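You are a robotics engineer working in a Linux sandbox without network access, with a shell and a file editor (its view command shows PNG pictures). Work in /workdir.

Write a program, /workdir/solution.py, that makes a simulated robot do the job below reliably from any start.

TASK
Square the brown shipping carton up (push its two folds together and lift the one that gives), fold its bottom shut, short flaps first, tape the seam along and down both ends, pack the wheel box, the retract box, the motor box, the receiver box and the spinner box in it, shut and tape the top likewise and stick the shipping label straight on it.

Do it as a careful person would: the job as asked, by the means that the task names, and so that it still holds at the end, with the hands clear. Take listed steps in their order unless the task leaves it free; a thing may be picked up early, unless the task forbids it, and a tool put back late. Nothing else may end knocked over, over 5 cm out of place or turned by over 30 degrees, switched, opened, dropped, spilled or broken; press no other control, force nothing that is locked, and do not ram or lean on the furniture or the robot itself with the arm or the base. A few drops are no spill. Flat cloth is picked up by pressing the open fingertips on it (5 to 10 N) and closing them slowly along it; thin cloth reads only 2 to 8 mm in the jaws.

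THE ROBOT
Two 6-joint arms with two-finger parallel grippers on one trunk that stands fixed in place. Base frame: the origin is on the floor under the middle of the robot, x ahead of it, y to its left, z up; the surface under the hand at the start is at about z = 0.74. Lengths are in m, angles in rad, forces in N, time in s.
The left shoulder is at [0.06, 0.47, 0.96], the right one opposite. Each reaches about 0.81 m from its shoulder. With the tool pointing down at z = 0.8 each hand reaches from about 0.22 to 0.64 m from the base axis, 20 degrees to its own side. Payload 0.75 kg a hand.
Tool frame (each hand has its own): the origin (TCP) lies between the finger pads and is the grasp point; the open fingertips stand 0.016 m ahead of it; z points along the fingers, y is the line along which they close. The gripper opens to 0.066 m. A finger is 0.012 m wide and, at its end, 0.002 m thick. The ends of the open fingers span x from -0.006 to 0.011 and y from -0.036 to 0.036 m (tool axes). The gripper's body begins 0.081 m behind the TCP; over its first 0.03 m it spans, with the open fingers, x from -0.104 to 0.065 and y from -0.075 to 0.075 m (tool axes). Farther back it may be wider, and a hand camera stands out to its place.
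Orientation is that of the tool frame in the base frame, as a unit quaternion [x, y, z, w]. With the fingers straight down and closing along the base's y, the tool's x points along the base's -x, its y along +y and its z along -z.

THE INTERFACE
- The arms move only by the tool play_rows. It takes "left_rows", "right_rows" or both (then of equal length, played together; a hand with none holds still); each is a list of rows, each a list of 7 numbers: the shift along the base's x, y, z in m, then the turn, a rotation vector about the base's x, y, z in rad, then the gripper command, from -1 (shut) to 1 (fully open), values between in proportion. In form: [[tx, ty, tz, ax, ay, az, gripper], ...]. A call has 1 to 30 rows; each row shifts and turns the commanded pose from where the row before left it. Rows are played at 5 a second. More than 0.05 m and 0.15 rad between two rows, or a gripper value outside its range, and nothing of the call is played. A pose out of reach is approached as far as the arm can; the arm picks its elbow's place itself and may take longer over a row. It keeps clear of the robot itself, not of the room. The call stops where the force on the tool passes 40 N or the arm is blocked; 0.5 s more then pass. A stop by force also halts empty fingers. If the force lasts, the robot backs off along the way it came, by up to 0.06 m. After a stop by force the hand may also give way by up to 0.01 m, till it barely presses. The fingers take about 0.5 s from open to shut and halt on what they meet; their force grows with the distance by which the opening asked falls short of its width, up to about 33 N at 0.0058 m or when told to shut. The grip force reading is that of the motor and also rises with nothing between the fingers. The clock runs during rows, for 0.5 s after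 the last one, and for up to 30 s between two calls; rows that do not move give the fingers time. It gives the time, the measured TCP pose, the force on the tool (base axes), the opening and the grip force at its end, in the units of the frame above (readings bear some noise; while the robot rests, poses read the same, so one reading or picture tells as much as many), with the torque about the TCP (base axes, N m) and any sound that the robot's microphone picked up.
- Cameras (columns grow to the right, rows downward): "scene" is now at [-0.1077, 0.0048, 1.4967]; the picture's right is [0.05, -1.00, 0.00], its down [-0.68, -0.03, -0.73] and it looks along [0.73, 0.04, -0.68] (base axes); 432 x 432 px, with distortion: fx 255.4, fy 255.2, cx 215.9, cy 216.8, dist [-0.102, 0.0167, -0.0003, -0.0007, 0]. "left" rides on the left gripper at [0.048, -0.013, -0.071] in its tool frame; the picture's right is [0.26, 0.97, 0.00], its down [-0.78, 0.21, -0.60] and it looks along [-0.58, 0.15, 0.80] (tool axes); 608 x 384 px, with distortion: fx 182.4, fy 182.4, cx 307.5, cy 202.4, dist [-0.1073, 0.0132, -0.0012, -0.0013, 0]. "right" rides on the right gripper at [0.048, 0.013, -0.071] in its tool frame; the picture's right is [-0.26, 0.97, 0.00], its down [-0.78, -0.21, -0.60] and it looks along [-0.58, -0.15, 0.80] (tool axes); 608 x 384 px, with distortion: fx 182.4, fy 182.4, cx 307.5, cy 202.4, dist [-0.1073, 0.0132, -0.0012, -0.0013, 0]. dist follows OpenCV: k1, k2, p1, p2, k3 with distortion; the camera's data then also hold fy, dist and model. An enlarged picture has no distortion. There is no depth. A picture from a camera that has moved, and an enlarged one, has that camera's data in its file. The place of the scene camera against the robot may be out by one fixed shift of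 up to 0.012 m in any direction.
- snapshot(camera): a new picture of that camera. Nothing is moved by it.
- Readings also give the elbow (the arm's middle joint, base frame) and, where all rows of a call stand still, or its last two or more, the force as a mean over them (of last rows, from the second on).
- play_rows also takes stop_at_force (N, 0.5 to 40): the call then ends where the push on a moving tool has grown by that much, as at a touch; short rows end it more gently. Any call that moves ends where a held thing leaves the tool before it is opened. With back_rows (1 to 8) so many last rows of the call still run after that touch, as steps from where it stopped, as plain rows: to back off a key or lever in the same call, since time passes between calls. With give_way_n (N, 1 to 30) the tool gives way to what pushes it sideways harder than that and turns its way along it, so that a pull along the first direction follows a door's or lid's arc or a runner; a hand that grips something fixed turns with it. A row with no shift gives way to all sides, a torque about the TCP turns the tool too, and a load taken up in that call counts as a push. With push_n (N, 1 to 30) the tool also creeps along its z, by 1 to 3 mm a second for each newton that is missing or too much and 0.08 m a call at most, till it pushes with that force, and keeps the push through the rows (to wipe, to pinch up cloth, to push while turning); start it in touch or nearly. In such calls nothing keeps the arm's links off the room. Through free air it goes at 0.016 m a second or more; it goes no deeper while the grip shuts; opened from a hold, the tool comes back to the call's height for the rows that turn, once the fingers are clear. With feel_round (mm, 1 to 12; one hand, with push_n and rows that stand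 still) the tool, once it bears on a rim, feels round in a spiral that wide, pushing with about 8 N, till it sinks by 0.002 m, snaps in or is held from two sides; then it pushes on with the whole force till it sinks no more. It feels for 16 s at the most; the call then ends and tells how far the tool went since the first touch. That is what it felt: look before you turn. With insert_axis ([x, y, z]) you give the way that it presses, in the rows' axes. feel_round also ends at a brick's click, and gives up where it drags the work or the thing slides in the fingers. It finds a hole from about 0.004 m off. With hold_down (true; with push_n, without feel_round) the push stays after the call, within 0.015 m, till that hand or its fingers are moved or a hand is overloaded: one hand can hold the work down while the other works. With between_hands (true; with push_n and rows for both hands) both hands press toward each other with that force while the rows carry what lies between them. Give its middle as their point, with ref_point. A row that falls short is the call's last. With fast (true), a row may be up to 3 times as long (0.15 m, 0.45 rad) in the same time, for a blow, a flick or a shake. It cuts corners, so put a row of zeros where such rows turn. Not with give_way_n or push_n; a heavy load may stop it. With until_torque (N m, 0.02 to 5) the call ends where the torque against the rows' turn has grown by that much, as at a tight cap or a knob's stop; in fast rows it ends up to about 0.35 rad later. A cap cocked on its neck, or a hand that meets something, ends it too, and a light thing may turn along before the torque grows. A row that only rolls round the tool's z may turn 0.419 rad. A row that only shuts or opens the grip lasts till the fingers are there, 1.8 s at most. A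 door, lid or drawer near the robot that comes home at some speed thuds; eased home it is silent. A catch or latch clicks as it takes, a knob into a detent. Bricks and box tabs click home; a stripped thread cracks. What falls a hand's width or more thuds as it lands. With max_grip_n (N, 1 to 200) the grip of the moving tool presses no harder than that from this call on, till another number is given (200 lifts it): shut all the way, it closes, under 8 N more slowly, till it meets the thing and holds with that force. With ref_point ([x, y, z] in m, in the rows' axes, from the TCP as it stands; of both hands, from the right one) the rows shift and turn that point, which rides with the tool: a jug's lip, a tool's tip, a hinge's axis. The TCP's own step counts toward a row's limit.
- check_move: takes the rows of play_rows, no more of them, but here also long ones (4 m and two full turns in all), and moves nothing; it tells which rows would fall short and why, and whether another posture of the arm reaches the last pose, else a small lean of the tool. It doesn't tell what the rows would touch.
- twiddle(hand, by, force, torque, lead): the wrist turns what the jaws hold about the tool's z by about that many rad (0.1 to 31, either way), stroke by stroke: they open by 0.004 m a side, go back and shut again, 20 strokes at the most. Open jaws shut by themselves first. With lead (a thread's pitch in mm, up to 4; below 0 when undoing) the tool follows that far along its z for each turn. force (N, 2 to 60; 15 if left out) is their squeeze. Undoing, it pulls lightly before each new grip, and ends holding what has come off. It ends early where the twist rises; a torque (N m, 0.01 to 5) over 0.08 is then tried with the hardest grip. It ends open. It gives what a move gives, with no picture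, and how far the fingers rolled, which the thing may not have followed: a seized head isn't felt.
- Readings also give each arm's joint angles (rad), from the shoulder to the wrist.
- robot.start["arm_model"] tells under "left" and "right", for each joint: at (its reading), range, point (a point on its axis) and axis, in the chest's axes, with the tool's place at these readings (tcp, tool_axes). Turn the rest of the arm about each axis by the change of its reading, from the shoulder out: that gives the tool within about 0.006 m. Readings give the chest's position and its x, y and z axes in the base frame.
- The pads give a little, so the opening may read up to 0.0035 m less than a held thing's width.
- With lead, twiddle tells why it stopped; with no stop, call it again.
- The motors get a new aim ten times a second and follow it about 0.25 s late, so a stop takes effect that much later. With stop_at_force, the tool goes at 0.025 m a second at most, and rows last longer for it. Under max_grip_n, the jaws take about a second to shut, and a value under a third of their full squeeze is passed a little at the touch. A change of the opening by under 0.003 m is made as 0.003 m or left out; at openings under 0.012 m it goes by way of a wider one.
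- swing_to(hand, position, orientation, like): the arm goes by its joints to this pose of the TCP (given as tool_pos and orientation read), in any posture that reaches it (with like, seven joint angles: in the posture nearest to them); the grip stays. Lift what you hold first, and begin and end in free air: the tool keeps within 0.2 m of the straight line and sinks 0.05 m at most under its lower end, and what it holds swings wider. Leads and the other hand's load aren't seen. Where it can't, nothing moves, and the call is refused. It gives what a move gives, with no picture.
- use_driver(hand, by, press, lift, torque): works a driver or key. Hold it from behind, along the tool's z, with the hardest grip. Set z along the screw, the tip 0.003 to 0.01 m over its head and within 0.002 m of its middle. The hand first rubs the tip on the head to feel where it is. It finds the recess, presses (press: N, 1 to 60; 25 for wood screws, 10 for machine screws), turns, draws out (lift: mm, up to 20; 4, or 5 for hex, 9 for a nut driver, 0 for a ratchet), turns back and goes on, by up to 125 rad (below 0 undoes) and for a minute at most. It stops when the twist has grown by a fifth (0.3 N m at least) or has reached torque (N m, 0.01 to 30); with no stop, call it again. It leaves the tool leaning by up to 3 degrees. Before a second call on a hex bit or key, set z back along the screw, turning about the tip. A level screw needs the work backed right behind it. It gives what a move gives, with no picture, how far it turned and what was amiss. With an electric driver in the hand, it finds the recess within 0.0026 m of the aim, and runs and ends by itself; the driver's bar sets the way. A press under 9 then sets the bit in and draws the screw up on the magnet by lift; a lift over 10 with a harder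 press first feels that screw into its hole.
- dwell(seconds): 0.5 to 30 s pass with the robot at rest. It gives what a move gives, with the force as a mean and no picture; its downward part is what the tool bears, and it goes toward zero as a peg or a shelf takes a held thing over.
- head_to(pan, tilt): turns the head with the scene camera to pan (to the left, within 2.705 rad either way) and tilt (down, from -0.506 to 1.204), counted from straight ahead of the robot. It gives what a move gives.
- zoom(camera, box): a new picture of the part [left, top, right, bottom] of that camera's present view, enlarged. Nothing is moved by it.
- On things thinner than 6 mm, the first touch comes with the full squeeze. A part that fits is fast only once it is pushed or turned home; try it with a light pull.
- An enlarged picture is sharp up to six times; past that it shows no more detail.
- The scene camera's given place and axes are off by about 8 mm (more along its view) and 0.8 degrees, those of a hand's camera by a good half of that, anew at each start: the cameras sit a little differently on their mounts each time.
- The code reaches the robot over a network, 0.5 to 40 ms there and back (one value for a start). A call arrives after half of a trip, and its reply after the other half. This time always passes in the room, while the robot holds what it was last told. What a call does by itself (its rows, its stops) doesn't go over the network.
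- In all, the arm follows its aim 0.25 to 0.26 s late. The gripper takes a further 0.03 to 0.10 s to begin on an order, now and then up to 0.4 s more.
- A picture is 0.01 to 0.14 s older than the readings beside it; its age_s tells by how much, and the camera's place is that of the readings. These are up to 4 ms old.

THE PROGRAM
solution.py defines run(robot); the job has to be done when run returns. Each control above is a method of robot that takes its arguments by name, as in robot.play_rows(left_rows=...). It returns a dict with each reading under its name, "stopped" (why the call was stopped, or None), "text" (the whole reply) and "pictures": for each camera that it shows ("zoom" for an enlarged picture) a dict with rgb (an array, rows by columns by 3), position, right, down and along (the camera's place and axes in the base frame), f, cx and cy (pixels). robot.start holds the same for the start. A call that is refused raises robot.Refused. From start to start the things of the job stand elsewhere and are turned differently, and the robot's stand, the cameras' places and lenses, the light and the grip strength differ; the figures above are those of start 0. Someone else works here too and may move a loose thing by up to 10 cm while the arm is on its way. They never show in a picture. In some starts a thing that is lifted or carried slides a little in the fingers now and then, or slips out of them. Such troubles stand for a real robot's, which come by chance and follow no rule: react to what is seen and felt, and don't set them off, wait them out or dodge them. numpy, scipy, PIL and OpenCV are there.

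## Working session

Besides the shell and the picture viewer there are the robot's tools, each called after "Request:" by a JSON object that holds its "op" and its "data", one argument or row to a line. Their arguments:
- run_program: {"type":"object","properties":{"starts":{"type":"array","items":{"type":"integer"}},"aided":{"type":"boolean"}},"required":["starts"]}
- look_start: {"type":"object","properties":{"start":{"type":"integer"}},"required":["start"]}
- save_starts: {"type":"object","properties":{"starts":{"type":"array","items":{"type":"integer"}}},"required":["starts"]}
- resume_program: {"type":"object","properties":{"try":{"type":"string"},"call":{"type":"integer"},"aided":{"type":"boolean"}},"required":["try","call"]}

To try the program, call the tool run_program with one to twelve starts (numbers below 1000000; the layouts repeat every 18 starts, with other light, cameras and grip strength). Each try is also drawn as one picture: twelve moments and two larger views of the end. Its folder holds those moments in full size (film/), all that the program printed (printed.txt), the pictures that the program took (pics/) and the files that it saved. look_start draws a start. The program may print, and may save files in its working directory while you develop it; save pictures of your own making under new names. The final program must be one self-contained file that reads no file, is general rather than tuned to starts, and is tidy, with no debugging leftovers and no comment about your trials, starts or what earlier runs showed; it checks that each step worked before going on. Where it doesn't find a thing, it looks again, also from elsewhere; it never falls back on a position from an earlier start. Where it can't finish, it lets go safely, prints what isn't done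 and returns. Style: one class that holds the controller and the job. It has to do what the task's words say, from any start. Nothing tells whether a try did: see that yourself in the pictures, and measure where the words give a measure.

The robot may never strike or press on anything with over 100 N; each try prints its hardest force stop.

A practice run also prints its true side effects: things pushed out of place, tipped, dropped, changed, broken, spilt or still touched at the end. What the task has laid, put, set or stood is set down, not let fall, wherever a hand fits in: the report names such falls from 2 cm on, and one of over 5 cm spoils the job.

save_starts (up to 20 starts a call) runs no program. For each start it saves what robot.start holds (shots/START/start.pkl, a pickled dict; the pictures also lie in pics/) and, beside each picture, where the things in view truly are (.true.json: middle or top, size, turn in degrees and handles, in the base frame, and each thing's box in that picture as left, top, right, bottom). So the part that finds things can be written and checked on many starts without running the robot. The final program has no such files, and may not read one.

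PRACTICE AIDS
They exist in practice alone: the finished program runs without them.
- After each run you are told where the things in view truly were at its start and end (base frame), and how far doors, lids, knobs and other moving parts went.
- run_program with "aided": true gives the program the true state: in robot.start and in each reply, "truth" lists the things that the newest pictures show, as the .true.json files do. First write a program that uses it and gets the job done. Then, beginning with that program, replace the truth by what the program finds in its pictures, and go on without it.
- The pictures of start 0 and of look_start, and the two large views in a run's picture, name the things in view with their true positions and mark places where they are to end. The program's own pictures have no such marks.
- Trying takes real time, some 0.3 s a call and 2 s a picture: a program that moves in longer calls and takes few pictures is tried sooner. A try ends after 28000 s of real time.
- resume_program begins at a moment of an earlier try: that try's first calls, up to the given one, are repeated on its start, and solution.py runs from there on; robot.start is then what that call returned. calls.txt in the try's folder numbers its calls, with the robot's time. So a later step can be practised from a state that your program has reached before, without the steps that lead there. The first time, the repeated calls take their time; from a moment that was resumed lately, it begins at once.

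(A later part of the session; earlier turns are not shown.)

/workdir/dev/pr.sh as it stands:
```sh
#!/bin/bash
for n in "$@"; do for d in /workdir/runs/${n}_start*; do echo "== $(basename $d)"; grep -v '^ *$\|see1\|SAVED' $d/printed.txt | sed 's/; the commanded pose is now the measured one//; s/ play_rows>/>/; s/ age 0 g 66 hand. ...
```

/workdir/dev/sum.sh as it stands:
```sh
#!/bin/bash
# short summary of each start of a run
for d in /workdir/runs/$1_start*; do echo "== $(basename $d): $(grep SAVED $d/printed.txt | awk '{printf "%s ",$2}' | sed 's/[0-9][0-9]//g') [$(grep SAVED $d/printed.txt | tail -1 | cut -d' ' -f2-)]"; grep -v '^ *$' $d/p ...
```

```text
truly, parts that move: brown shipping carton left bottom flap turns from 90 (shut) to 0 (open) degrees: 0 at the start, -0.9 to 170.5 on the way, 89.7 at the end; brown shipping carton front bottom flap turns from 90 (shut) to 0 (open) degrees: 0 at the start, -3.3 to 90.3 on the way, 90 at the end; brown shipping carton left wall turns from 90 (shut) to 0 (open) degrees: 2 at the start, 2 to 104.4 on the way, 91.9 at the end; brown shipping carton back wall turns from 90 (shut) to 0 (open) degrees: 178 at the start, 75.6 to 178 on the way, 88.1 at the end; brown shipping carton back bottom flap turns from 90 (shut) to 0 (open) degrees: 0 at the start, -18.9 to 90.3 on the way, 90 at the end; brown shipping carton back top flap turns from 90 (shut) to 0 (open) degrees: 0 at the start, -39.8 to 90.3 on the way, 90 at the end; brown shipping carton left top flap turns from 90 (shut) to 0 (open) degrees: 0 at the start, -1.8 to 93.4 on the way, 90 at the end; brown shipping carton front top flap turns from 90 (shut) to 0 (open) degrees: 0 at the start, -40.2 to 90.3 on the way, 90.2 at the end

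start 63: the program ran to its end; ended at 828 s after 795 calls; force stops 0; side effects: none; picture: runs/108_start63/film.png
truly, at the start (base frame, m): wheel box middle [0.627, -0.282, 0.755], turned -55.0 degrees; brown shipping carton inside top [0.411, 0.108, 0.828], turned -86.0 degrees; retract box middle [0.666, -0.116, 0.756], turned -48.0 degrees; motor box middle [0.301, -0.37, 0.76], turned -104.0 degrees; receiver box middle [0.489, -0.289, 0.752], turned 13.0 degrees; spinner box middle [0.393, -0.283, 0.761], turned -124.0 degrees; shipping label middle [0.439, 0.478, 0.815], turned -97.0 degrees; brown shipping carton back bottom flap middle [0.374, -0.065, 0.752], turned to 0.0 degrees (shut 90.0, open 0.0); brown shipping carton back wall middle [0.468, -0.058, 0.752], turned to 178.0 degrees (shut 90.0, open 0.0); brown shipping carton left bottom flap middle [0.363, 0.14, 0.749], turned to 0.0 degrees (shut 90.0, open 0.0); brown shipping carton front bottom flap middle [0.362, 0.105, 0.742], turned to 0.0 degrees (shut 90.0, open 0.0); brown shipping carton back top flap middle [0.562, -0.051, 0.752], turned to 0.0 degrees (shut 90.0, open 0.0); brown shipping carton left wall middle [0.453, 0.147, 0.749], turned to 2.0 degrees (shut 90.0, open 0.0); brown shipping carton left top flap middle [0.543, 0.153, 0.749], turned to 0.0 degrees (shut 90.0, open 0.0); brown shipping carton front top flap middle [0.549, 0.119, 0.742], turned to 0.0 degrees (shut 90.0, open 0.0); red tape gun middle [0.478, 0.315, 0.769], turned 0.0 degrees
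truly, at the end (base frame, m): brown shipping carton middle [0.42, -0.01, 0.793], turned -139.0 degrees; receiver box middle [0.422, 0.101, 0.822], turned 41.0 degrees; spinner box middle [0.373, 0.061, 0.806], turned -139.0 degrees; shipping label middle [0.439, 0.478, 0.815], turned -97.0 degrees; label feeder middle [0.465, 0.475, 0.777], turned -97.0 degrees; brown shipping carton back top flap middle [0.334, 0.1, 0.87], turned to 51.8 degrees (shut 90.0, open 0.0); brown shipping carton left top flap middle [0.425, 0.11, 0.84], turned to 88.8 degrees (shut 90.0, open 0.0); brown shipping carton back wall middle [0.312, 0.125, 0.792], turned to 88.1 degrees (shut 90.0, open 0.0); brown shipping carton left wall middle [0.459, 0.137, 0.793], turned to 91.9 degrees (shut 90.0, open 0.0); red tape gun middle [0.366, -0.178, 0.769], turned 144.0 degrees; brown shipping carton front top flap middle [0.398, 0.016, 0.87], turned to 53.4 degrees (shut 90.0, open 0.0); brown shipping carton left bottom flap middle [0.425, 0.11, 0.746], turned to 89.7 degrees (shut 90.0, open 0.0); brown shipping carton right top flap middle [0.307, 0.005, 0.838], turned to 92.1 degrees (shut 90.0, open 0.0)
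truly, parts that move: brown shipping carton back bottom flap turns from 90 (shut) to 0 (open) degrees: 0 at the start, -20.1 to 90.3 on the way, 89.7 at the end; brown shipping carton back wall turns from 90 (shut) to 0 (open) degrees: 178 at the start, 76.7 to 178 on the way, 88.1 at the end; brown shipping carton left bottom flap turns from 90 (shut) to 0 (open) degrees: 0 at the start, -0.6 to 168.5 on the way, 89.7 at the end; brown shipping carton front bottom flap turns from 90 (shut) to 0 (open) degrees: 0 at the start, -3.4 to 90.3 on the way, 89.7 at the end; brown shipping carton back top flap turns from 90 (shut) to 0 (open) degrees: 0 at the start, -42.6 to 90.3 on the way, 51.8 at the end; brown shipping carton left wall turns from 90 (shut) to 0 (open) degrees: 2 at the start, 2 to 103.3 on the way, 91.9 at the end; brown shipping carton left top flap turns from 90 (shut) to 0 (open) degrees: 0 at the start, -1.5 to 93.5 on the way, 88.8 at the end; brown shipping carton front top flap turns from 90 (shut) to 0 (open) degrees: 0 at the start, -41.4 to 90.3 on the way, 53.4 at the end

start 64: the program ran to its end; ended at 496 s after 450 calls; force stops 0; side effects: none; picture: runs/108_start64/film.png
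truly, at the start (base frame, m): wheel box middle [0.459, -0.241, 0.755], turned -152.0 degrees; brown shipping carton inside top [0.345, 0.084, 0.828], turned -70.0 degrees; retract box middle [0.593, -0.28, 0.756], turned 11.0 degrees; motor box middle [0.327, -0.24, 0.76], turned 173.0 degrees; receiver box middle [0.338, -0.396, 0.752], turned -19.0 degrees; spinner box middle [0.662, -0.094, 0.761], turned -34.0 degrees; shipping label middle [0.492, 0.468, 0.815], turned -87.0 degrees; brown shipping carton left wall middle [0.374, 0.133, 0.749], turned to 2.0 degrees (shut 90.0, open 0.0); brown shipping carton left bottom flap middle [0.29, 0.101, 0.749], turned to 0.0 degrees (shut 90.0, open 0.0); brown shipping carton front bottom flap middle [0.299, 0.067, 0.742], turned to 0.0 degrees (shut 90.0, open 0.0); brown shipping carton left top flap middle [0.459, 0.164, 0.749], turned to 0.0 degrees (shut 90.0, open 0.0); brown shipping carton front top flap middle [0.474, 0.133, 0.742], turned to 0.0 degrees (shut 90.0, open 0.0); red tape gun middle [0.43, 0.32, 0.769], turned -1.0 degrees; brown shipping carton back bottom flap middle [0.358, -0.092, 0.752], turned to 0.0 degrees (shut 90.0, open 0.0); brown shipping carton back wall middle [0.446, -0.059, 0.752], turned to 178.0 degrees (shut 90.0, open 0.0); brown shipping carton back top flap middle [0.534, -0.026, 0.752], turned to 0.0 degrees (shut 90.0, open 0.0)
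truly, at the end (base frame, m): brown shipping carton middle [0.375, 0.084, 0.793], turned -143.0 degrees; wheel box middle [0.498, -0.225, 0.782], turned 121.0 degrees; brown shipping carton inside top [0.323, 0.153, 0.748], turned -143.0 degrees; retract box middle [0.593, -0.28, 0.756], turned 11.0 degrees; motor box middle [0.327, -0.24, 0.76], turned 173.0 degrees; receiver box middle [0.338, -0.396, 0.752], turned -19.0 degrees; spinner box middle [0.662, -0.094, 0.761], turned -34.0 degrees; shipping label middle [0.492, 0.468, 0.815], turned -87.0 degrees; brown shipping carton back top flap middle [0.268, 0.236, 0.885], turned to -15.6 degrees (shut 90.0, open 0.0); brown shipping carton left top flap middle [0.423, 0.23, 0.883], turned to -1.0 degrees (shut 90.0, open 0.0); brown shipping carton back wall middle [0.275, 0.226, 0.792], turned to 87.9 degrees (shut 90.0, open 0.0); brown shipping carton left wall middle [0.422, 0.229, 0.793], turned to 92.1 degrees (shut 90.0, open 0.0); red tape gun middle [0.429, 0.329, 0.769], turned -2.0 degrees; brown shipping carton front top flap middle [0.381, 0.077, 0.886], turned to -12.7 degrees (shut 90.0, open 0.0); label feeder middle [0.518, 0.469, 0.777], turned -87.0 degrees; brown shipping carton right top flap middle [0.229, 0.082, 0.883], turned to 0.6 degrees (shut 90.0, open 0.0)
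truly, parts that move: brown shipping carton left wall turns from 90 (shut) to 0 (open) degrees: 2 at the start, 2 to 103 on the way, 92.1 at the end; brown shipping carton left bottom flap turns from 90 (shut) to 0 (open) degrees: 0 at the start, -0.6 to 169.4 on the way, 89.7 at the end; brown shipping carton front bottom flap turns from 90 (shut) to 0 (open) degrees: 0 at the start, -3.7 to 90.3 on the way, 89.7 at the end; brown shipping carton left top flap turns from 90 (shut) to 0 (open) degrees: 0 at the start, -1.2 to 0 on the way, -1 at the end; brown shipping carton front top flap turns from 90 (shut) to 0 (open) degrees: 0 at the start, -41.1 to 2.7 on the way, -12.7 at the end; brown shipping carton back bottom flap turns from 90 (shut) to 0 (open) degrees: 0 at the start, -18.8 to 90.3 on the way, 90 at the end; brown shipping carton back wall turns from 90 (shut) to 0 (open) degrees: 178 at the start, 77 to 178 on the way, 87.9 at the end; brown shipping carton back top flap turns from 90 (shut) to 0 (open) degrees: 0 at the start, -38.2 to 4.5 on the way, -15.6 at the end

start 65: the program ran to its end; ended at 833 s after 705 calls; force stops 0; side effects: none; picture: runs/108_start65/film.png
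truly, at the start (base frame, m): wheel box middle [0.591, -0.394, 0.755], turned -79.0 degrees; brown shipping carton inside top [0.339, 0.076, 0.828], turned -71.0 degrees; retract box middle [0.521, -0.284, 0.756], turned 130.0 degrees; motor box middle [0.343, -0.268, 0.76], turned -19.0 degrees; receiver box middle [0.699, -0.137, 0.752], turned -152.0 degrees; spinner box middle [0.681, -0.251, 0.761], turned 161.0 degrees; shipping label middle [0.564, 0.481, 0.815], turned -92.0 degrees; brown shipping carton back bottom flap middle [0.349, -0.101, 0.752], turned to 0.0 degrees (shut 90.0, open 0.0); brown shipping carton left bottom flap middle [0.285, 0.094, 0.749], turned to 0.0 degrees (shut 90.0, open 0.0); brown shipping carton back wall middle [0.438, -0.069, 0.752], turned to 178.0 degrees (shut 90.0, open 0.0); brown shipping carton front bottom flap middle [0.293, 0.06, 0.742], turned to 0.0 degrees (shut 90.0, open 0.0); brown shipping carton left wall middle [0.369, 0.124, 0.749], turned to 2.0 degrees (shut 90.0, open 0.0); brown shipping carton back top flap middle [0.526, -0.038, 0.752], turned to 0.0 degrees (shut 90.0, open 0.0); brown shipping carton left top flap middle [0.454, 0.154, 0.749], turned to 0.0 degrees (shut 90.0, open 0.0); brown shipping carton front top flap middle [0.47, 0.122, 0.742], turned to 0.0 degrees (shut 90.0, open 0.0)
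truly, at the end (base frame, m): brown shipping carton middle [0.299, 0.041, 0.793], turned -178.0 degrees; wheel box middle [0.374, 0.131, 0.762], turned 3.0 degrees; retract box middle [0.372, 0.13, 0.793], turned -177.0 degrees; motor box middle [0.292, 0.128, 0.766], turned 2.0 degrees; receiver box middle [0.368, 0.129, 0.821], turned -177.0 degrees; spinner box middle [0.299, 0.129, 0.806], turned -178.0 degrees; shipping label middle [0.564, 0.481, 0.815], turned -92.0 degrees; brown shipping carton back top flap middle [0.3, 0.227, 0.884], turned to -16.9 degrees (shut 90.0, open 0.0); brown shipping carton back wall middle [0.3, 0.214, 0.792], turned to 87.9 degrees (shut 90.0, open 0.0); brown shipping carton left top flap middle [0.386, 0.131, 0.864], turned to 55.2 degrees (shut 90.0, open 0.0); brown shipping carton right top flap middle [0.221, 0.123, 0.838], turned to 91.4 degrees (shut 90.0, open 0.0); red tape gun middle [0.518, 0.319, 0.769], turned 7.0 degrees; brown shipping carton left wall middle [0.421, 0.131, 0.793], turned to 92.1 degrees (shut 90.0, open 0.0); brown shipping carton back bottom flap middle [0.302, 0.171, 0.742], turned to 89.9 degrees (shut 90.0, open 0.0); brown shipping carton front top flap middle [0.299, 0.039, 0.886], turned to -2.5 degrees (shut 90.0, open 0.0); brown shipping carton right wall middle [0.178, 0.124, 0.793], turned to 92.1 degrees (shut 90.0, open 0.0)
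truly, parts that move: brown shipping carton back bottom flap turns from 90 (shut) to 0 (open) degrees: 0 at the start, -17.3 to 90.3 on the way, 89.9 at the end; brown shipping carton left bottom flap turns from 90 (shut) to 0 (open) degrees: 0 at the start, -1 to 172 on the way, 89.7 at the end; brown shipping carton back wall turns from 90 (shut) to 0 (open) degrees: 178 at the start, 75.8 to 178 on the way, 87.9 at the end; brown shipping carton front bottom flap turns from 90 (shut) to 0 (open) degrees: 0 at the start, -3.3 to 90.3 on the way, 90 at the end; brown shipping carton left wall turns from 90 (shut) to 0 (open) degrees: 2 at the start, 2 to 104.2 on the way, 92.1 at the end; brown shipping carton back top flap turns from 90 (shut) to 0 (open) degrees: 0 at the start, -40.8 to 2.6 on the way, -16.9 at the end; brown shipping carton left top flap turns from 90 (shut) to 0 (open) degrees: 0 at the start, -1.7 to 93.7 on the way, 55.2 at the end; brown shipping carton front top flap turns from 90 (shut) to 0 (open) degrees: 0 at the start, -37.1 to 17.4 on the way, -2.5 at the end

start 66: the program ran to its end; ended at 926 s after 775 calls; force stops 0; side effects: none; picture: runs/108_start66/film.png
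truly, at the start (base frame, m): wheel box middle [0.387, -0.462, 0.755], turned -27.0 degrees; brown shipping carton inside top [0.29, 0.105, 0.828], turned -90.0 degrees; retract box middle [0.231, -0.355, 0.756], turned 2.0 degrees; motor box middle [0.498, -0.326, 0.76], turned -81.0 degrees; receiver box middle [0.389, -0.304, 0.752], turned -64.0 degrees; spinner box middle [0.539, -0.421, 0.761], turned -114.0 degrees; shipping label middle [0.42, 0.465, 0.815], turned -90.0 degrees; brown shipping carton left wall middle [0.335, 0.14, 0.749], turned to 2.0 degrees (shut 90.0, open 0.0); brown shipping carton left bottom flap middle [0.245, 0.14, 0.749], turned to 0.0 degrees (shut 90.0, open 0.0); brown shipping carton left top flap middle [0.425, 0.14, 0.749], turned to 0.0 degrees (shut 90.0, open 0.0); brown shipping carton front bottom flap middle [0.241, 0.105, 0.742], turned to 0.0 degrees (shut 90.0, open 0.0); brown shipping carton front top flap middle [0.429, 0.105, 0.742], turned to 0.0 degrees (shut 90.0, open 0.0); brown shipping carton back wall middle [0.335, -0.065, 0.752], turned to 178.0 degrees (shut 90.0, open 0.0); red tape gun middle [0.353, 0.33, 0.769], turned 0.0 degrees; brown shipping carton back bottom flap middle [0.241, -0.065, 0.752], turned to 0.0 degrees (shut 90.0, open 0.0); brown shipping carton back top flap middle [0.429, -0.065, 0.752], turned to 0.0 degrees (shut 90.0, open 0.0)
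truly, at the end (base frame, m): brown shipping carton middle [0.41, -0.012, 0.792], turned -142.0 degrees; shipping label middle [0.331, 0.089, 0.845], turned -52.0 degrees; red tape gun middle [0.351, 0.326, 0.769], turned 2.0 degrees; label feeder middle [0.446, 0.465, 0.777], turned -90.0 degrees; brown shipping carton back top flap middle [0.334, 0.094, 0.843], turned to 89.8 degrees (shut 90.0, open 0.0); brown shipping carton left top flap middle [0.42, 0.108, 0.839], turned to 89.7 degrees (shut 90.0, open 0.0); brown shipping carton back wall middle [0.308, 0.128, 0.792], turned to 88.2 degrees (shut 90.0, open 0.0); brown shipping carton left wall middle [0.455, 0.133, 0.792], turned to 91.8 degrees (shut 90.0, open 0.0); brown shipping carton front top flap middle [0.384, 0.022, 0.843], turned to 89.9 degrees (shut 90.0, open 0.0); brown shipping carton left bottom flap middle [0.42, 0.108, 0.745], turned to 89.7 degrees (shut 90.0, open 0.0); black banana plug middle [0.521, -0.591, 0.746], turned 180.0 degrees; brown shipping carton right top flap middle [0.298, 0.009, 0.838], turned to 91.9 degrees (shut 90.0, open 0.0)
truly, parts that move: brown shipping carton left wall turns from 90 (shut) to 0 (open) degrees: 2 at the start, 2 to 102.1 on the way, 91.8 at the end; brown shipping carton left bottom flap turns from 90 (shut) to 0 (open) degrees: 0 at the start, -0.3 to 172 on the way, 89.7 at the end; brown shipping carton left top flap turns from 90 (shut) to 0 (open) degrees: 0 at the start, -1.5 to 93.2 on the way, 89.7 at the end; brown shipping carton front bottom flap turns from 90 (shut) to 0 (open) degrees: 0 at the start, -3.3 to 90.3 on the way, 90 at the end; brown shipping carton front top flap turns from 90 (shut) to 0 (open) degrees: 0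 at the start, -41.8 to 90.3 on the way, 89.9 at the end; brown shipping carton back wall turns from 90 (shut) to 0 (open) degrees: 178 at the start, 77.9 to 178 on the way, 88.2 at the end; brown shipping carton back bottom flap turns from 90 (shut) to 0 (open) degrees: 0 at the start, -10.4 to 90.3 on the way, 90 at the end; brown shipping carton back top flap turns from 90 (shut) to 0 (open) degrees: 0 at the start, -39.7 to 90.3 on the way, 89.8 at the end

start 67: the program ran to its end; ended at 905 s after 784 calls; force stops 0; side effects: none; picture: runs/108_start67/film.png
truly, at the start (base frame, m): wheel box middle [0.692, -0.271, 0.755], turned -71.0 degrees; brown shipping carton inside top [0.34, 0.057, 0.828], turned -81.0 degrees; retract box middle [0.377, -0.396, 0.756], turned 126.0 degrees; motor box middle [0.325, -0.28, 0.76], turned -90.0 degrees; receiver box middle [0.568, -0.316, 0.752], turned 123.0 degrees; spinner box middle [0.442, -0.284, 0.761], turned 74.0 degrees; shipping label middle [0.603, 0.473, 0.815], turned -88.0 degrees; brown shipping carton left wall middle [0.378, 0.098, 0.749], turned to 2.0 degrees (shut 90.0, open 0.0); brown shipping carton left bottom flap middle [0.289, 0.084, 0.749], turned to 0.0 degrees (shut 90.0, open 0.0); brown shipping carton front bottom flap middle [0.291, 0.049, 0.742], turned to 0.0 degrees (shut 90.0, open 0.0); brown shipping carton left top flap middle [0.467, 0.113, 0.749], turned to 0.0 degrees (shut 90.0, open 0.0); brown shipping carton front top flap middle [0.476, 0.079, 0.742], turned to 0.0 degrees (shut 90.0, open 0.0); brown shipping carton back bottom flap middle [0.318, -0.119, 0.752], turned to 0.0 degrees (shut 90.0, open 0.0); brown shipping carton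 back wall middle [0.411, -0.104, 0.752], turned to 178.0 degrees (shut 90.0, open 0.0); brown shipping carton back top flap middle [0.504, -0.089, 0.752], turned to 0.0 degrees (shut 90.0, open 0.0); red tape gun middle [0.479, 0.321, 0.769], turned 1.0 degrees
truly, at the end (base frame, m): brown shipping carton middle [0.409, -0.009, 0.792], turned -140.0 degrees; shipping label middle [0.327, 0.091, 0.846], turned -50.0 degrees; red tape gun middle [0.481, 0.335, 0.769], turned 7.0 degrees; brown shipping carton back top flap middle [0.33, 0.094, 0.844], turned to 88.4 degrees (shut 90.0, open 0.0); brown shipping carton left top flap middle [0.415, 0.111, 0.839], turned to 89.7 degrees (shut 90.0, open 0.0); brown shipping carton back wall middle [0.302, 0.127, 0.792], turned to 88.1 degrees (shut 90.0, open 0.0); brown shipping carton left wall middle [0.449, 0.137, 0.792], turned to 91.9 degrees (shut 90.0, open 0.0); brown shipping carton front top flap middle [0.381, 0.024, 0.844], turned to 88.4 degrees (shut 90.0, open 0.0); brown shipping carton left bottom flap middle [0.415, 0.111, 0.745], turned to 89.7 degrees (shut 90.0, open 0.0); label feeder middle [0.629, 0.474, 0.777], turned -88.0 degrees; brown shipping carton right top flap middle [0.296, 0.007, 0.838], turned to 91.7 degrees (shut 90.0, open 0.0)
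truly, parts that move: brown shipping carton left wall turns from 90 (shut) to 0 (open) degrees: 2 at the start, 2 to 102.3 on the way, 91.9 at the end; brown shipping carton left bottom flap turns from 90 (shut) to 0 (open) degrees: 0 at the start, 0 to 172 on the way, 89.7 at the end; brown shipping carton front bottom flap turns from 90 (shut) to 0 (open) degrees: 0 at the start, -3.3 to 90.3 on the way, 90 at the end; brown shipping carton left top flap turns from 90 (shut) to 0 (open) degrees: 0 at the start, -1.5 to 93.6 on the way, 89.7 at the end; brown shipping carton front top flap turns from 90 (shut) to 0 (open) degrees: 0 at the start, -40.9 to 90.3 on the way, 88.4 at the end; brown shipping carton back bottom flap turns from 90 (shut) to 0 (open) degrees: 0 at the start, -13.9 to 90.3 on the way, 90 at the end; brown shipping carton back wall turns from 90 (shut) to 0 (open) degrees: 178 at the start, 77.7 to 178 on the way, 88.1 at the end; brown shipping carton back top flap turns from 90 (shut) to 0 (open) degrees: 0 at the start, -40.7 to 90.3 on the way, 88.4 at the end

start 68: the program ran to its end; ended at 1050 s after 867 calls; force stops 1, the hardest at 40 N; side effects: none; picture: runs/108_start68/film.png
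truly, at the start (base frame, m): wheel box middle [0.687, -0.33, 0.755], turned -75.0 degrees; brown shipping carton inside top [0.364, 0.153, 0.828], turned -100.0 degrees; retract box middle [0.446, -0.229, 0.756], turned 7.0 degrees; motor box middle [0.293, -0.252, 0.76], turned 60.0 degrees; receiver box middle [0.675, -0.125, 0.752], turned -155.0 degrees; spinner box middle [0.575, -0.251, 0.761], turned 3.0 degrees; shipping label middle [0.461, 0.519, 0.815], turned -89.0 degrees; brown shipping carton left bottom flap middle [0.326, 0.196, 0.749], turned to 0.0 degrees (shut 90.0, open 0.0); brown shipping carton left wall middle [0.414, 0.18, 0.749], turned to 2.0 degrees (shut 90.0, open 0.0); brown shipping carton front bottom flap middle [0.316, 0.162, 0.742], turned to 0.0 degrees (shut 90.0, open 0.0); brown shipping carton left top flap middle [0.503, 0.164, 0.749], turned to 0.0 degrees (shut 90.0, open 0.0); red tape gun middle [0.449, 0.365, 0.769], turned 2.0 degrees; brown shipping carton back bottom flap middle [0.285, -0.005, 0.752], turned to 0.0 degrees (shut 90.0, open 0.0); brown shipping carton back wall middle [0.377, -0.022, 0.752], turned to 178.0 degrees (shut 90.0, open 0.0); brown shipping carton back top flap middle [0.47, -0.039, 0.752], turned to 0.0 degrees (shut 90.0, open 0.0); brown shipping carton right wall middle [0.371, -0.057, 0.745], turned to 2.0 degrees (shut 90.0, open 0.0)
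truly, at the end (base frame, m): brown shipping carton middle [0.418, -0.011, 0.792], turned -140.0 degrees; receiver box middle [0.422, 0.105, 0.821], turned -139.0 degrees; shipping label middle [0.334, 0.087, 0.845], turned -50.0 degrees; red tape gun middle [0.456, 0.357, 0.769], turned 1.0 degrees; label feeder middle [0.487, 0.519, 0.777], turned -89.0 degrees; brown shipping carton back top flap middle [0.339, 0.093, 0.843], turned to 90.0 degrees (shut 90.0, open 0.0); brown shipping carton left top flap middle [0.425, 0.109, 0.839], turned to 89.9 degrees (shut 90.0, open 0.0); brown shipping carton back wall middle [0.312, 0.126, 0.792], turned to 88.2 degrees (shut 90.0, open 0.0); brown shipping carton left wall middle [0.459, 0.136, 0.792], turned to 91.8 degrees (shut 90.0, open 0.0); brown shipping carton front top flap middle [0.391, 0.023, 0.843], turned to 90.2 degrees (shut 90.0, open 0.0); brown shipping carton left bottom flap middle [0.425, 0.109, 0.745], turned to 89.7 degrees (shut 90.0, open 0.0); brown shipping carton right top flap middle [0.305, 0.007, 0.838], turned to 91.3 degrees (shut 90.0, open 0.0)
truly, parts that move: brown shipping carton left bottom flap turns from 90 (shut) to 0 (open) degrees: 0 at the start, -0.2 to 172 on the way, 89.7 at the end; brown shipping carton left wall turns from 90 (shut) to 0 (open) degrees: 2 at the start, 2 to 97.4 on the way, 91.8 at the end; brown shipping carton front bottom flap turns from 90 (shut) to 0 (open) degrees: 0 at the start, -3.3 to 90.3 on the way, 90 at the end; brown shipping carton left top flap turns from 90 (shut) to 0 (open) degrees: 0 at the start, -1.2 to 93.5 on the way, 89.9 at the end; brown shipping carton back bottom flap turns from 90 (shut) to 0 (open) degrees: 0 at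 the start, -19.6 to 90.3 on the way, 90 at the end; brown shipping carton back wall turns from 90 (shut) to 0 (open) degrees: 178 at the start, 82.6 to 178 on the way, 88.2 at the end; brown shipping carton back top flap turns from 90 (shut) to 0 (open) degrees: 0 at the start, -35.6 to 90.3 on the way, 90 at the end; brown shipping carton right wall turns from 90 (shut) to 0 (open) degrees: 2 at the start, 2 to 92.3 on the way, 91.8 at the end

start 69: the program ran to its end; ended at 908 s after 774 calls; force stops 0; side effects: none; picture: runs/108_start69/film.png
truly, at the start (base frame, m): wheel box middle [0.603, -0.449, 0.755], turned 115.0 degrees; brown shipping carton inside top [0.39, 0.105, 0.828], turned -90.0 degrees; retract box middle [0.655, -0.1, 0.756], turned -97.0 degrees; motor box middle [0.487, -0.468, 0.76], turned 5.0 degrees; receiver box middle [0.469, -0.363, 0.752], turned 10.0 degrees; spinner box middle [0.64, -0.219, 0.761], turned 136.0 degrees; shipping label middle [0.52, 0.465, 0.815], turned -90.0 degrees; brown shipping carton left bottom flap middle [0.345, 0.14, 0.749], turned to 0.0 degrees (shut 90.0, open 0.0); brown shipping carton front bottom flap middle [0.341, 0.105, 0.742], turned to 0.0 degrees (shut 90.0, open 0.0); brown shipping carton left wall middle [0.435, 0.14, 0.749], turned to 2.0 degrees (shut 90.0, open 0.0); brown shipping carton back bottom flap middle [0.341, -0.065, 0.752], turned to 0.0 degrees (shut 90.0, open 0.0); brown shipping carton back wall middle [0.435, -0.065, 0.752], turned to 178.0 degrees (shut 90.0, open 0.0); brown shipping carton left top flap middle [0.525, 0.14, 0.749], turned to 0.0 degrees (shut 90.0, open 0.0); brown shipping carton front top flap middle [0.529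, 0.105, 0.742], turned to 0.0 degrees (shut 90.0, open 0.0); brown shipping carton right bottom flap middle [0.345, -0.1, 0.745], turned to -0.0 degrees (shut 90.0, open 0.0); brown shipping carton right wall middle [0.435, -0.1, 0.745], turned to 2.0 degrees (shut 90.0, open 0.0)
truly, at the end (base frame, m): brown shipping carton middle [0.409, -0.013, 0.792], turned -141.0 degrees; retract box middle [0.417, 0.101, 0.793], turned -139.0 degrees; shipping label middle [0.325, 0.091, 0.845], turned -51.0 degrees; red tape gun middle [0.449, 0.335, 0.769], turned 3.0 degrees; brown shipping carton back top flap middle [0.331, 0.092, 0.843], turned to 90.0 degrees (shut 90.0, open 0.0); brown shipping carton left top flap middle [0.416, 0.107, 0.839], turned to 89.9 degrees (shut 90.0, open 0.0); brown shipping carton back wall middle [0.304, 0.125, 0.792], turned to 88.0 degrees (shut 90.0, open 0.0); label feeder middle [0.546, 0.465, 0.777], turned -90.0 degrees; brown shipping carton left wall middle [0.451, 0.133, 0.792], turned to 92.0 degrees (shut 90.0, open 0.0); brown shipping carton front top flap middle [0.382, 0.02, 0.843], turned to 90.2 degrees (shut 90.0, open 0.0); brown shipping carton left bottom flap middle [0.416, 0.107, 0.745], turned to 89.7 degrees (shut 90.0, open 0.0); brown shipping carton right top flap middle [0.297, 0.005, 0.838], turned to 91.3 degrees (shut 90.0, open 0.0)
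truly, parts that move: brown shipping carton left bottom flap turns from 90 (shut) to 0 (open) degrees: 0 at the start, -0.1 to 170.9 on the way, 89.7 at the end; brown shipping carton front bottom flap turns from 90 (shut) to 0 (open) degrees: 0 at the start, -3.4 to 90.3 on the way, 90 at the end; brown shipping carton left wall turns from 90 (shut) to 0 (open) degrees: 2 at the start, 2 to 104.2 on the way, 92 at the end; brown shipping carton back bottom flap turns from 90 (shut) to 0 (open) degrees: 0 at the start, -14.4 to 90.3 on the way, 90 at the end; brown shipping carton back wall turns from 90 (shut) to 0 (open) degrees: 178 at the start, 75.8 to 178 on the way, 88 at the end; brown shipping carton left top flap turns from 90 (shut) to 0 (open) degrees: 0 at the start, -1.8 to 93.4 on the way, 89.9 at the end; brown shipping carton front top flap turns from 90 (shut) to 0 (open) degrees: 0 at the start, -42 to 90.3 on the way, 90.2 at the end; brown shipping carton right bottom flap turns from 90 (shut) to 0 (open) degrees: -0 at the start, -0.7 to 166.4 on the way, 89.7 at the end

start 70: the program ran to its end; ended at 1267 s after 1048 calls; force stops 1, the hardest at 40 N; side effects: none; picture: runs/108_start70/film.png
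truly, at the start (base frame, m): wheel box middle [0.563, -0.391, 0.755], turned -118.0 degrees; brown shipping carton inside top [0.361, 0.058, 0.828], turned -76.0 degrees; retract box middle [0.439, -0.316, 0.756], turned -31.0 degrees; motor box middle [0.324, -0.295, 0.76], turned -142.0 degrees; receiver box middle [0.249, -0.422, 0.752], turned 96.0 degrees; spinner box middle [0.329, -0.392, 0.761], turned 13.0 degrees; shipping label middle [0.419, 0.468, 0.815], turned -91.0 degrees; brown shipping carton left bottom flap middle [0.309, 0.081, 0.749], turned to 0.0 degrees (shut 90.0, open 0.0); brown shipping carton front bottom flap middle [0.314, 0.046, 0.742], turned to 0.0 degrees (shut 90.0, open 0.0); brown shipping carton left wall middle [0.396, 0.103, 0.749], turned to 2.0 degrees (shut 90.0, open 0.0); brown shipping carton back bottom flap middle [0.356, -0.119, 0.752], turned to 0.0 degrees (shut 90.0, open 0.0); brown shipping carton left top flap middle [0.483, 0.126, 0.749], turned to 0.0 degrees (shut 90.0, open 0.0); brown shipping carton back wall middle [0.447, -0.095, 0.752], turned to 178.0 degrees (shut 90.0, open 0.0); brown shipping carton front top flap middle [0.496, 0.093, 0.742], turned to 0.0 degrees (shut 90.0, open 0.0); brown shipping carton back top flap middle [0.538, -0.072, 0.752], turned to 0.0 degrees (shut 90.0, open 0.0); red tape gun middle [0.395, 0.316, 0.769], turned 5.0 degrees
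truly, at the end (base frame, m): brown shipping carton middle [0.431, 0.015, 0.792], turned -138.0 degrees; wheel box middle [0.43, 0.133, 0.762], turned -137.0 degrees; retract box middle [0.429, 0.133, 0.793], turned 43.0 degrees; motor box middle [0.37, 0.079, 0.765], turned -137.0 degrees; receiver box middle [0.428, 0.128, 0.821], turned 43.0 degrees; spinner box middle [0.381, 0.083, 0.806], turned 43.0 degrees; shipping label middle [0.419, 0.468, 0.815], turned -91.0 degrees; brown shipping carton back top flap middle [0.318, 0.145, 0.886], turned to 2.0 degrees (shut 90.0, open 0.0); red tape gun middle [0.398, 0.325, 0.769], turned 4.0 degrees; label feeder middle [0.445, 0.468, 0.777], turned -91.0 degrees; brown shipping carton left top flap middle [0.432, 0.134, 0.842], turned to 86.4 degrees (shut 90.0, open 0.0); brown shipping carton back wall middle [0.317, 0.146, 0.792], turned to 88.9 degrees (shut 90.0, open 0.0); brown shipping carton left wall middle [0.464, 0.162, 0.792], turned to 91.1 degrees (shut 90.0, open 0.0); brown shipping carton front top flap middle [0.408, 0.04, 0.87], turned to 51.3 degrees (shut 90.0, open 0.0); brown shipping carton left bottom flap middle [0.431, 0.134, 0.745], turned to 89.7 degrees (shut 90.0, open 0.0); brown shipping carton right top flap middle [0.316, 0.027, 0.839], turned to 90.7 degrees (shut 90.0, open 0.0)
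truly, parts that move: brown shipping carton left bottom flap turns from 90 (shut) to 0 (open) degrees: 0 at the start, -0.4 to 172 on the way, 89.7 at the end; brown shipping carton front bottom flap turns from 90 (shut) to 0 (open) degrees: 0 at the start, -3.3 to 90.3 on the way, 90 at the end; brown shipping carton left wall turns from 90 (shut) to 0 (open) degrees: 2 at the start, 2 to 103.8 on the way, 91.1 at the end; brown shipping carton back bottom flap turns from 90 (shut) to 0 (open) degrees: 0 at the start, -10.9 to 90.3 on the way, 90 at the end; brown shipping carton left top flap turns from 90 (shut) to 0 (open) degrees: 0 at the start, -1.9 to 93.2 on the way, 86.4 at the end; brown shipping carton back wall turns from 90 (shut) to 0 (open) degrees: 178 at the start, 76.2 to 178 on the way, 88.9 at the end; brown shipping carton front top flap turns from 90 (shut) to 0 (open) degrees: 0 at the start, -39.4 to 90.3 on the way, 51.3 at the end; brown shipping carton back top flap turns from 90 (shut) to 0 (open) degrees: 0 at the start, -39.7 to 11.4 on the way, 2 at the end

start 71: the program ran to its end; ended at 1125 s after 943 calls; force stops 1, the hardest at 40 N; side effects: none; picture: runs/108_start71/film.png
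truly, at the start (base frame, m): wheel box middle [0.505, -0.445, 0.755], turned -90.0 degrees; brown shipping carton inside top [0.415, 0.075, 0.828], turned -86.0 degrees; retract box middle [0.636, -0.419, 0.756], turned -150.0 degrees; motor box middle [0.294, -0.353, 0.76], turned -139.0 degrees; receiver box middle [0.66, -0.156, 0.752], turned -22.0 degrees; spinner box middle [0.678, -0.291, 0.761], turned 34.0 degrees; shipping label middle [0.52, 0.465, 0.815], turned -90.0 degrees; brown shipping carton left bottom flap middle [0.368, 0.107, 0.749], turned to 0.0 degrees (shut 90.0, open 0.0); brown shipping carton front bottom flap middle [0.366, 0.072, 0.742], turned to 0.0 degrees (shut 90.0, open 0.0); brown shipping carton left wall middle [0.457, 0.113, 0.749], turned to 2.0 degrees (shut 90.0, open 0.0); brown shipping carton back bottom flap middle [0.377, -0.097, 0.752], turned to 0.0 degrees (shut 90.0, open 0.0); brown shipping carton back wall middle [0.471, -0.091, 0.752], turned to 178.0 degrees (shut 90.0, open 0.0); brown shipping carton left top flap middle [0.547, 0.119, 0.749], turned to 0.0 degrees (shut 90.0, open 0.0); brown shipping carton front top flap middle [0.553, 0.084, 0.742], turned to 0.0 degrees (shut 90.0, open 0.0); brown shipping carton back top flap middle [0.564, -0.085, 0.752], turned to 0.0 degrees (shut 90.0, open 0.0); red tape gun middle [0.454, 0.33, 0.769], turned 0.0 degrees
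truly, at the end (base frame, m): brown shipping carton middle [0.426, -0.012, 0.792], turned -140.0 degrees; wheel box middle [0.423, 0.1, 0.762], turned -140.0 degrees; brown shipping carton inside top [0.37, 0.054, 0.748], turned -140.0 degrees; retract box middle [0.428, 0.1, 0.793], turned -139.0 degrees; motor box middle [0.289, -0.38, 0.76], turned -139.0 degrees; receiver box middle [0.66, -0.156, 0.752], turned -22.0 degrees; spinner box middle [0.678, -0.291, 0.761], turned 34.0 degrees; shipping label middle [0.52, 0.465, 0.815], turned -90.0 degrees; brown shipping carton back top flap middle [0.311, 0.134, 0.885], turned to -15.8 degrees (shut 90.0, open 0.0); red tape gun middle [0.45, 0.334, 0.769], turned 2.0 degrees; brown shipping carton left top flap middle [0.466, 0.136, 0.882], turned to -1.2 degrees (shut 90.0, open 0.0); label feeder middle [0.546, 0.465, 0.777], turned -90.0 degrees; brown shipping carton back wall middle [0.319, 0.125, 0.792], turned to 87.9 degrees (shut 90.0, open 0.0); brown shipping carton left wall middle [0.466, 0.135, 0.792], turned to 92.1 degrees (shut 90.0, open 0.0); brown shipping carton right top flap middle [0.28, -0.022, 0.882], turned to 0.6 degrees (shut 90.0, open 0.0); brown shipping carton front top flap middle [0.435, -0.022, 0.884], turned to -16.9 degrees (shut 90.0, open 0.0)
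truly, parts that move: brown shipping carton left bottom flap turns from 90 (shut) to 0 (open) degrees: 0 at the start, -1.4 to 172 on the way, 89.8 at the end; brown shipping carton front bottom flap turns from 90 (shut) to 0 (open) degrees: 0 at the start, -3.3 to 90.3 on the way, 90.1 at the end; brown shipping carton left wall turns from 90 (shut) to 0 (open) degrees: 2 at the start, 2 to 103.6 on the way, 92.1 at the end; brown shipping carton back bottom flap turns from 90 (shut) to 0 (open) degrees: 0 at the start, -14.3 to 90.3 on the way, 90.1 at the end; brown shipping carton back wall turns from 90 (shut) to 0 (open) degrees: 178 at the start, 76.4 to 178 on the way, 87.9 at the end; brown shipping carton left top flap turns from 90 (shut) to 0 (open) degrees: 0 at the start, -1.5 to 0 on the way, -1.2 at the end; brown shipping carton front top flap turns from 90 (shut) to 0 (open) degrees: 0 at the start, -39.8 to 3 on the way, -16.9 at the end; brown shipping carton back top flap turns from 90 (shut) to 0 (open) degrees: 0 at the start, -38.3 to 2.2 on the way, -15.8 at the end
```

```bash
cd /workdir; N=7 bash dev/sum.sh 108 | sed 's/calibrate.*\[/[/'
```

```text
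== 108_start60: [28hold 965 t 1193]
Trouble: the tape does not take hold on the near wall.
Trouble: the tape does not take hold on the near wall.
  <882> stopped in row 3 (right hand): the held thing left the tool
Trouble: the tape does not take hold on the near wall.
  <949> stopped in row 3 (right hand): the held thing left the tool
Trouble: the tape does not take hold on the near wall.
GAVE UP
== 108_start61: [10hold 184 t 220]
Trouble: a move was cut short (stopped in row 6 (left hand): the force on the tool passed its limit at 40 N (the readings are from after the stop)).
Trouble: the tape gun is not found.
Trouble: the tape gun is not found.
Trouble: the tape gun is not found.
GAVE UP
    raise RuntimeError('the tape gun is not found')
RuntimeError: the tape gun is not found
== 108_start62: [23stick 827 t 917]
  <762> heard: snap, rip
[826] end label s,w,z -4,52,-4 yaw -1 tilt 0 ft [0.845, 0.845] age 0 e -3,1,8 F 6,-2,2
ALL DONE
== 108_start63: [21hold 727 t 769]
Trouble: a move was cut short (stopped in row 4 (left hand): the held thing left the tool).
Trouble: the left hand cannot reach [ 0.417 -0.191  0.869].
Trouble: the left hand cannot reach [ 0.417 -0.191  0.869].
Trouble: the left hand cannot reach [ 0.417 -0.191  0.869].
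GAVE UP
    raise RuntimeError(f'the {hand} hand cannot reach {pose[0].round(3)}')
RuntimeError: the left hand cannot reach [ 0.417 -0.191  0.869]
== 108_start64: [14flare 321 t 413]
Trouble: the carton is not seen in the shape that it should have.
Trouble: the wheel box is not found.
Trouble: the wheel box is not found.
Trouble: the wheel box is not found.
GAVE UP
== 108_start65: [19stow 568 t 640]
Trouble: a move was cut short (out of reach).
  <659> right hand OOR: row 1 (row 1: the arm is stretched; short by 0.0 m and 0.052 rad)
  <679> right hand OOR: row 1 (row 1: the arm would meet the robot's body; short by 0.022 m and 0.07 rad)
Trouble: a move was cut short (out of reach).
  <700> right hand OOR: row 1 (row 1: the arm would meet the robot's body; short by 0.025 m and 0.07 rad)
Trouble: a move was cut short (out of reach).
GAVE UP
== 108_start66: [23stick 775 t 925]
  <688> heard: snap, rip
[774] end label s,w,z -3,45,-4 yaw 0 tilt 0 ft [0.845, 0.846] age 0 e 2,-5,5 F 7,-2,2
ALL DONE
== 108_start67: [23stick 784 t 905]
  <716> heard: snap, rip
[783] end label s,w,z -0,45,-3 yaw 1 tilt 2 ft [0.845, 0.848] age 0 e -3,-1,9 F 6,-2,1
ALL DONE
== 108_start68: [24stick 867 t 1050]
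  <249> stopped in row 10 (left hand): the force on the tool passed its limit at 40 N (the readings are from after the stop)
Trouble: a move was cut short (stopped in row 10 (left hand): the force on the tool passed its limit at 40 N (the readings are from after the stop)).
  <720> heard: snap, rip
  <797> heard: snap, rip
  <800> heard: snap, rip
[866] end label s,w,z -7,43,-4 yaw -1 tilt 0 ft [0.845, 0.845] age 0 e -0,1,-0 F 6,-3,1
ALL DONE
== 108_start69: [22stick 774 t 908]
  <704> heard: snap, rip
[773] end label s,w,z 1,52,-4 yaw -0 tilt 0 ft [0.845, 0.845] age 0 e -1,-4,5 F 6,-1,2
ALL DONE
== 108_start70: [25hold 981 t 1175]
  <686> stopped in row 5 (right hand): the held thing left the tool
Trouble: the tape does not take hold on the near wall.
Trouble: the tape does not take hold on the near wall.
  <868> stopped in row 3 (right hand): the held thing left the tool
Trouble: the tape does not take hold on the near wall.
Trouble: the tape does not take hold on the near wall.
GAVE UP
== 108_start71: [15stow 423 t 502]
  <292> stopped in row 2 (right hand): the force on the tool passed its limit at 40 N (the readings are from after the stop)
Trouble: a move was cut short (stopped in row 2 (right hand): the force on the tool passed its limit at 40 N (the readings are from after the stop)).
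Trouble: the motor box cannot be taken.
Trouble: the motor box cannot be taken.
Trouble: the motor box cannot be taken.
Trouble: the motor box cannot be taken.
GAVE UP
```

```bash
cd /workdir; for s in 60 70 65; do echo "== $s"; awk '/SAVED (19|20)stow/{p=1} p' runs/108_start$s/printed.txt | grep -v '^ *$' | sed 's/; the commanded pose is now the measured one//; s/ play_rows>/>/; s/ (the readings are from after the stop)//' | cut -c1-170 | tail -n +1 | head -16; done
```

```text
== 60
SAVED 19stow 550 t 671
   f80 receiver scene q1.00 err 4,5 -0 z 0
   f81 spinner scene q1.00 err 6,3 -0 z -1
   f82 motor right q0.77 err 5,5 1 z -2
   f83 motor right q0.86 err 5,5 0 z -2
   [572] f84 see1 q0.91 371,63,41,89 u -14,-0,-19,2: kbf=89 ktf=-19 fbf=89 ftf=-15 lw=92 rbf=90 true 370,60,794 yaw 40
   f85 feel motor q0.62 err along 3 -> 4 age 0
[585] stowed motor 364,53,767 yaw -140.0 tilt 4 | s,w -12,-3 age 0 g 66 hand 330,-381,1067 e -0,-1,7 T 0,0,0,0,0,0
SAVED 20stow 585 t 703
   f87 receiver scene q1.00 err 4,5 -0 z -0
   f88 spinner scene q1.00 err 6,3 -0 z -1
   draw receiver 516,-352,18,752 by 50,0,0
   f89 receiver right q1.00 err 7,5 0 z -3
[599] drawn receiver 563,-361,752 yaw 18.0 tilt 0 | s,w -132,-446 age 0 g 0 hand 575,-355,780 e 1,-5,-2 T -8,4,-12,17,0,-19
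   f90 receiver scene q1.00 err 5,5 0 z -0
   f91 spinner scene q1.00 err 6,3 -0 z -1
== 70
SAVED 19stow 598 t 671
   [601] f92 see1 q0.82 372,66,41,88 u -16,-1,-17,2: ktf=-17 ftf=-17 lw=92 rbf=90 true 370,68,793 yaw 42
  <641> stopped in row 1 (left hand): the force on the tool passed its limit at 40 N
Trouble: a move was cut short (stopped in row 1 (left hand): the force on the tool passed its limit at 40 N).
   [652] f100 see3 q0.68 340,75,28,89 u 53,90,41,91: ftf=52 ltf=86 lw=92 rtf=92 in 335,75,748 yaw 29
   [654] f101 see1 q0.87 340,75,28,89 u 53,90,41,91: kbf=90 ftf=52 ltf=86 lw=92 rtf=92 true 337,76,793 yaw 29
   [680] f102 see3 q0.77 377,27,38,88 u 52,91,46,90: ktf=3 ftf=50 ltf=86 lw=92 rtf=91 in 373,25,748 yaw 39
SAVED 20crease 680 t 775
SAVED 21fold 680 t 775
   [682] f103 see1 q0.89 377,26,38,88 u 52,91,46,90: ktf=3 ftf=50 ltf=86 lw=92 rtf=91 true 374,27,793 yaw 39
  <686> stopped in row 5 (right hand): the held thing left the tool
   [694] f104 see3 q0.79 361,51,41,88 u 50,91,45,91: ktf=2 ftf=49 ltf=86 lw=92 in 357,51,748 yaw 42
   [696] f105 see1 q0.87 361,51,41,88 u 50,91,45,91: kbf=90 ktf=2 ftf=49 lbf=90 ltf=86 lw=92 rtf=91 in 357,51,748 yaw 42
   [702] f106 see1 q0.91 374,69,43,88 u 89,90,92,90: kbf=90 ktf=2 fbf=90 ftf=90 lbf=90 ltf=90 lw=92 rtf=91 in 369,69,748 yaw 43
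SAVED 22hold 702 t 810
Trouble: the tape does not take hold on the near wall.
== 65
SAVED 19stow 568 t 640
   [571] f86 see1 q0.87 371,61,41,89 u -16,-1,-17,3: ktf=-17 ftf=-16 lbf=90 lw=92 rbf=90 true 369,61,792 yaw 41
   [637] f88 see3 q0.44 371,61,41,89 u 48,90,48,90: kbf=90 ktf=-17 ftf=2 ltf=54 lw=92 rtf=91 in 316,124,748 yaw 7
Trouble: the carton is not seen in the shape that it should have.
   [646] f96 see3 q0.85 322,126,7,87 u 4,95,-13,95: kbf=90 ktf=-17 ftf=2 ltf=54 lw=92 rtf=91 in 316,124,748 yaw 7
   [649] f97 see1 q0.65 321,127,7,87 u 4,94,-13,95: kbf=90 ktf=-17 ftf=2 ltf=54 lw=92 rbf=90 rtf=91 true 319,124,792 yaw 7
  <658> right hand OOR: row 7 (row 7: the arm would meet the robot's body; short by 0.006 m and 0.07 rad)
Trouble: a move was cut short (out of reach).
  <659> right hand OOR: row 1 (row 1: the arm is stretched; short by 0.0 m and 0.052 rad)
   [669] f105 see3 q0.83 302,127,3,87 u 0,94,-15,95: kbf=90 ktf=-17 ltf=55 lw=92 rtf=91 in 295,126,748 yaw 3
   [672] f106 see1 q0.72 301,128,3,87 u 0,94,-14,95: kbf=90 ktf=-17 ltf=55 lw=92 rbf=90 rtf=91 true 298,126,792 yaw 3
  <679> right hand OOR: row 1 (row 1: the arm would meet the robot's body; short by 0.022 m and 0.07 rad)
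Trouble: a move was cut short (out of reach).
   [690] f114 see3 q0.86 301,128,3,87 u -1,92,-15,95: kbf=90 ktf=-17 ltf=55 lw=92 rtf=91 in 295,127,748 yaw 3
   [693] f115 see1 q0.71 301,128,2,88 u -1,92,-14,95: kbf=90 ktf=-17 ltf=55 lw=92 rbf=90 rtf=91 true 298,128,793 yaw 3
  <700> right hand OOR: row 1 (row 1: the arm would meet the robot's body; short by 0.025 m and 0.07 rad)
```

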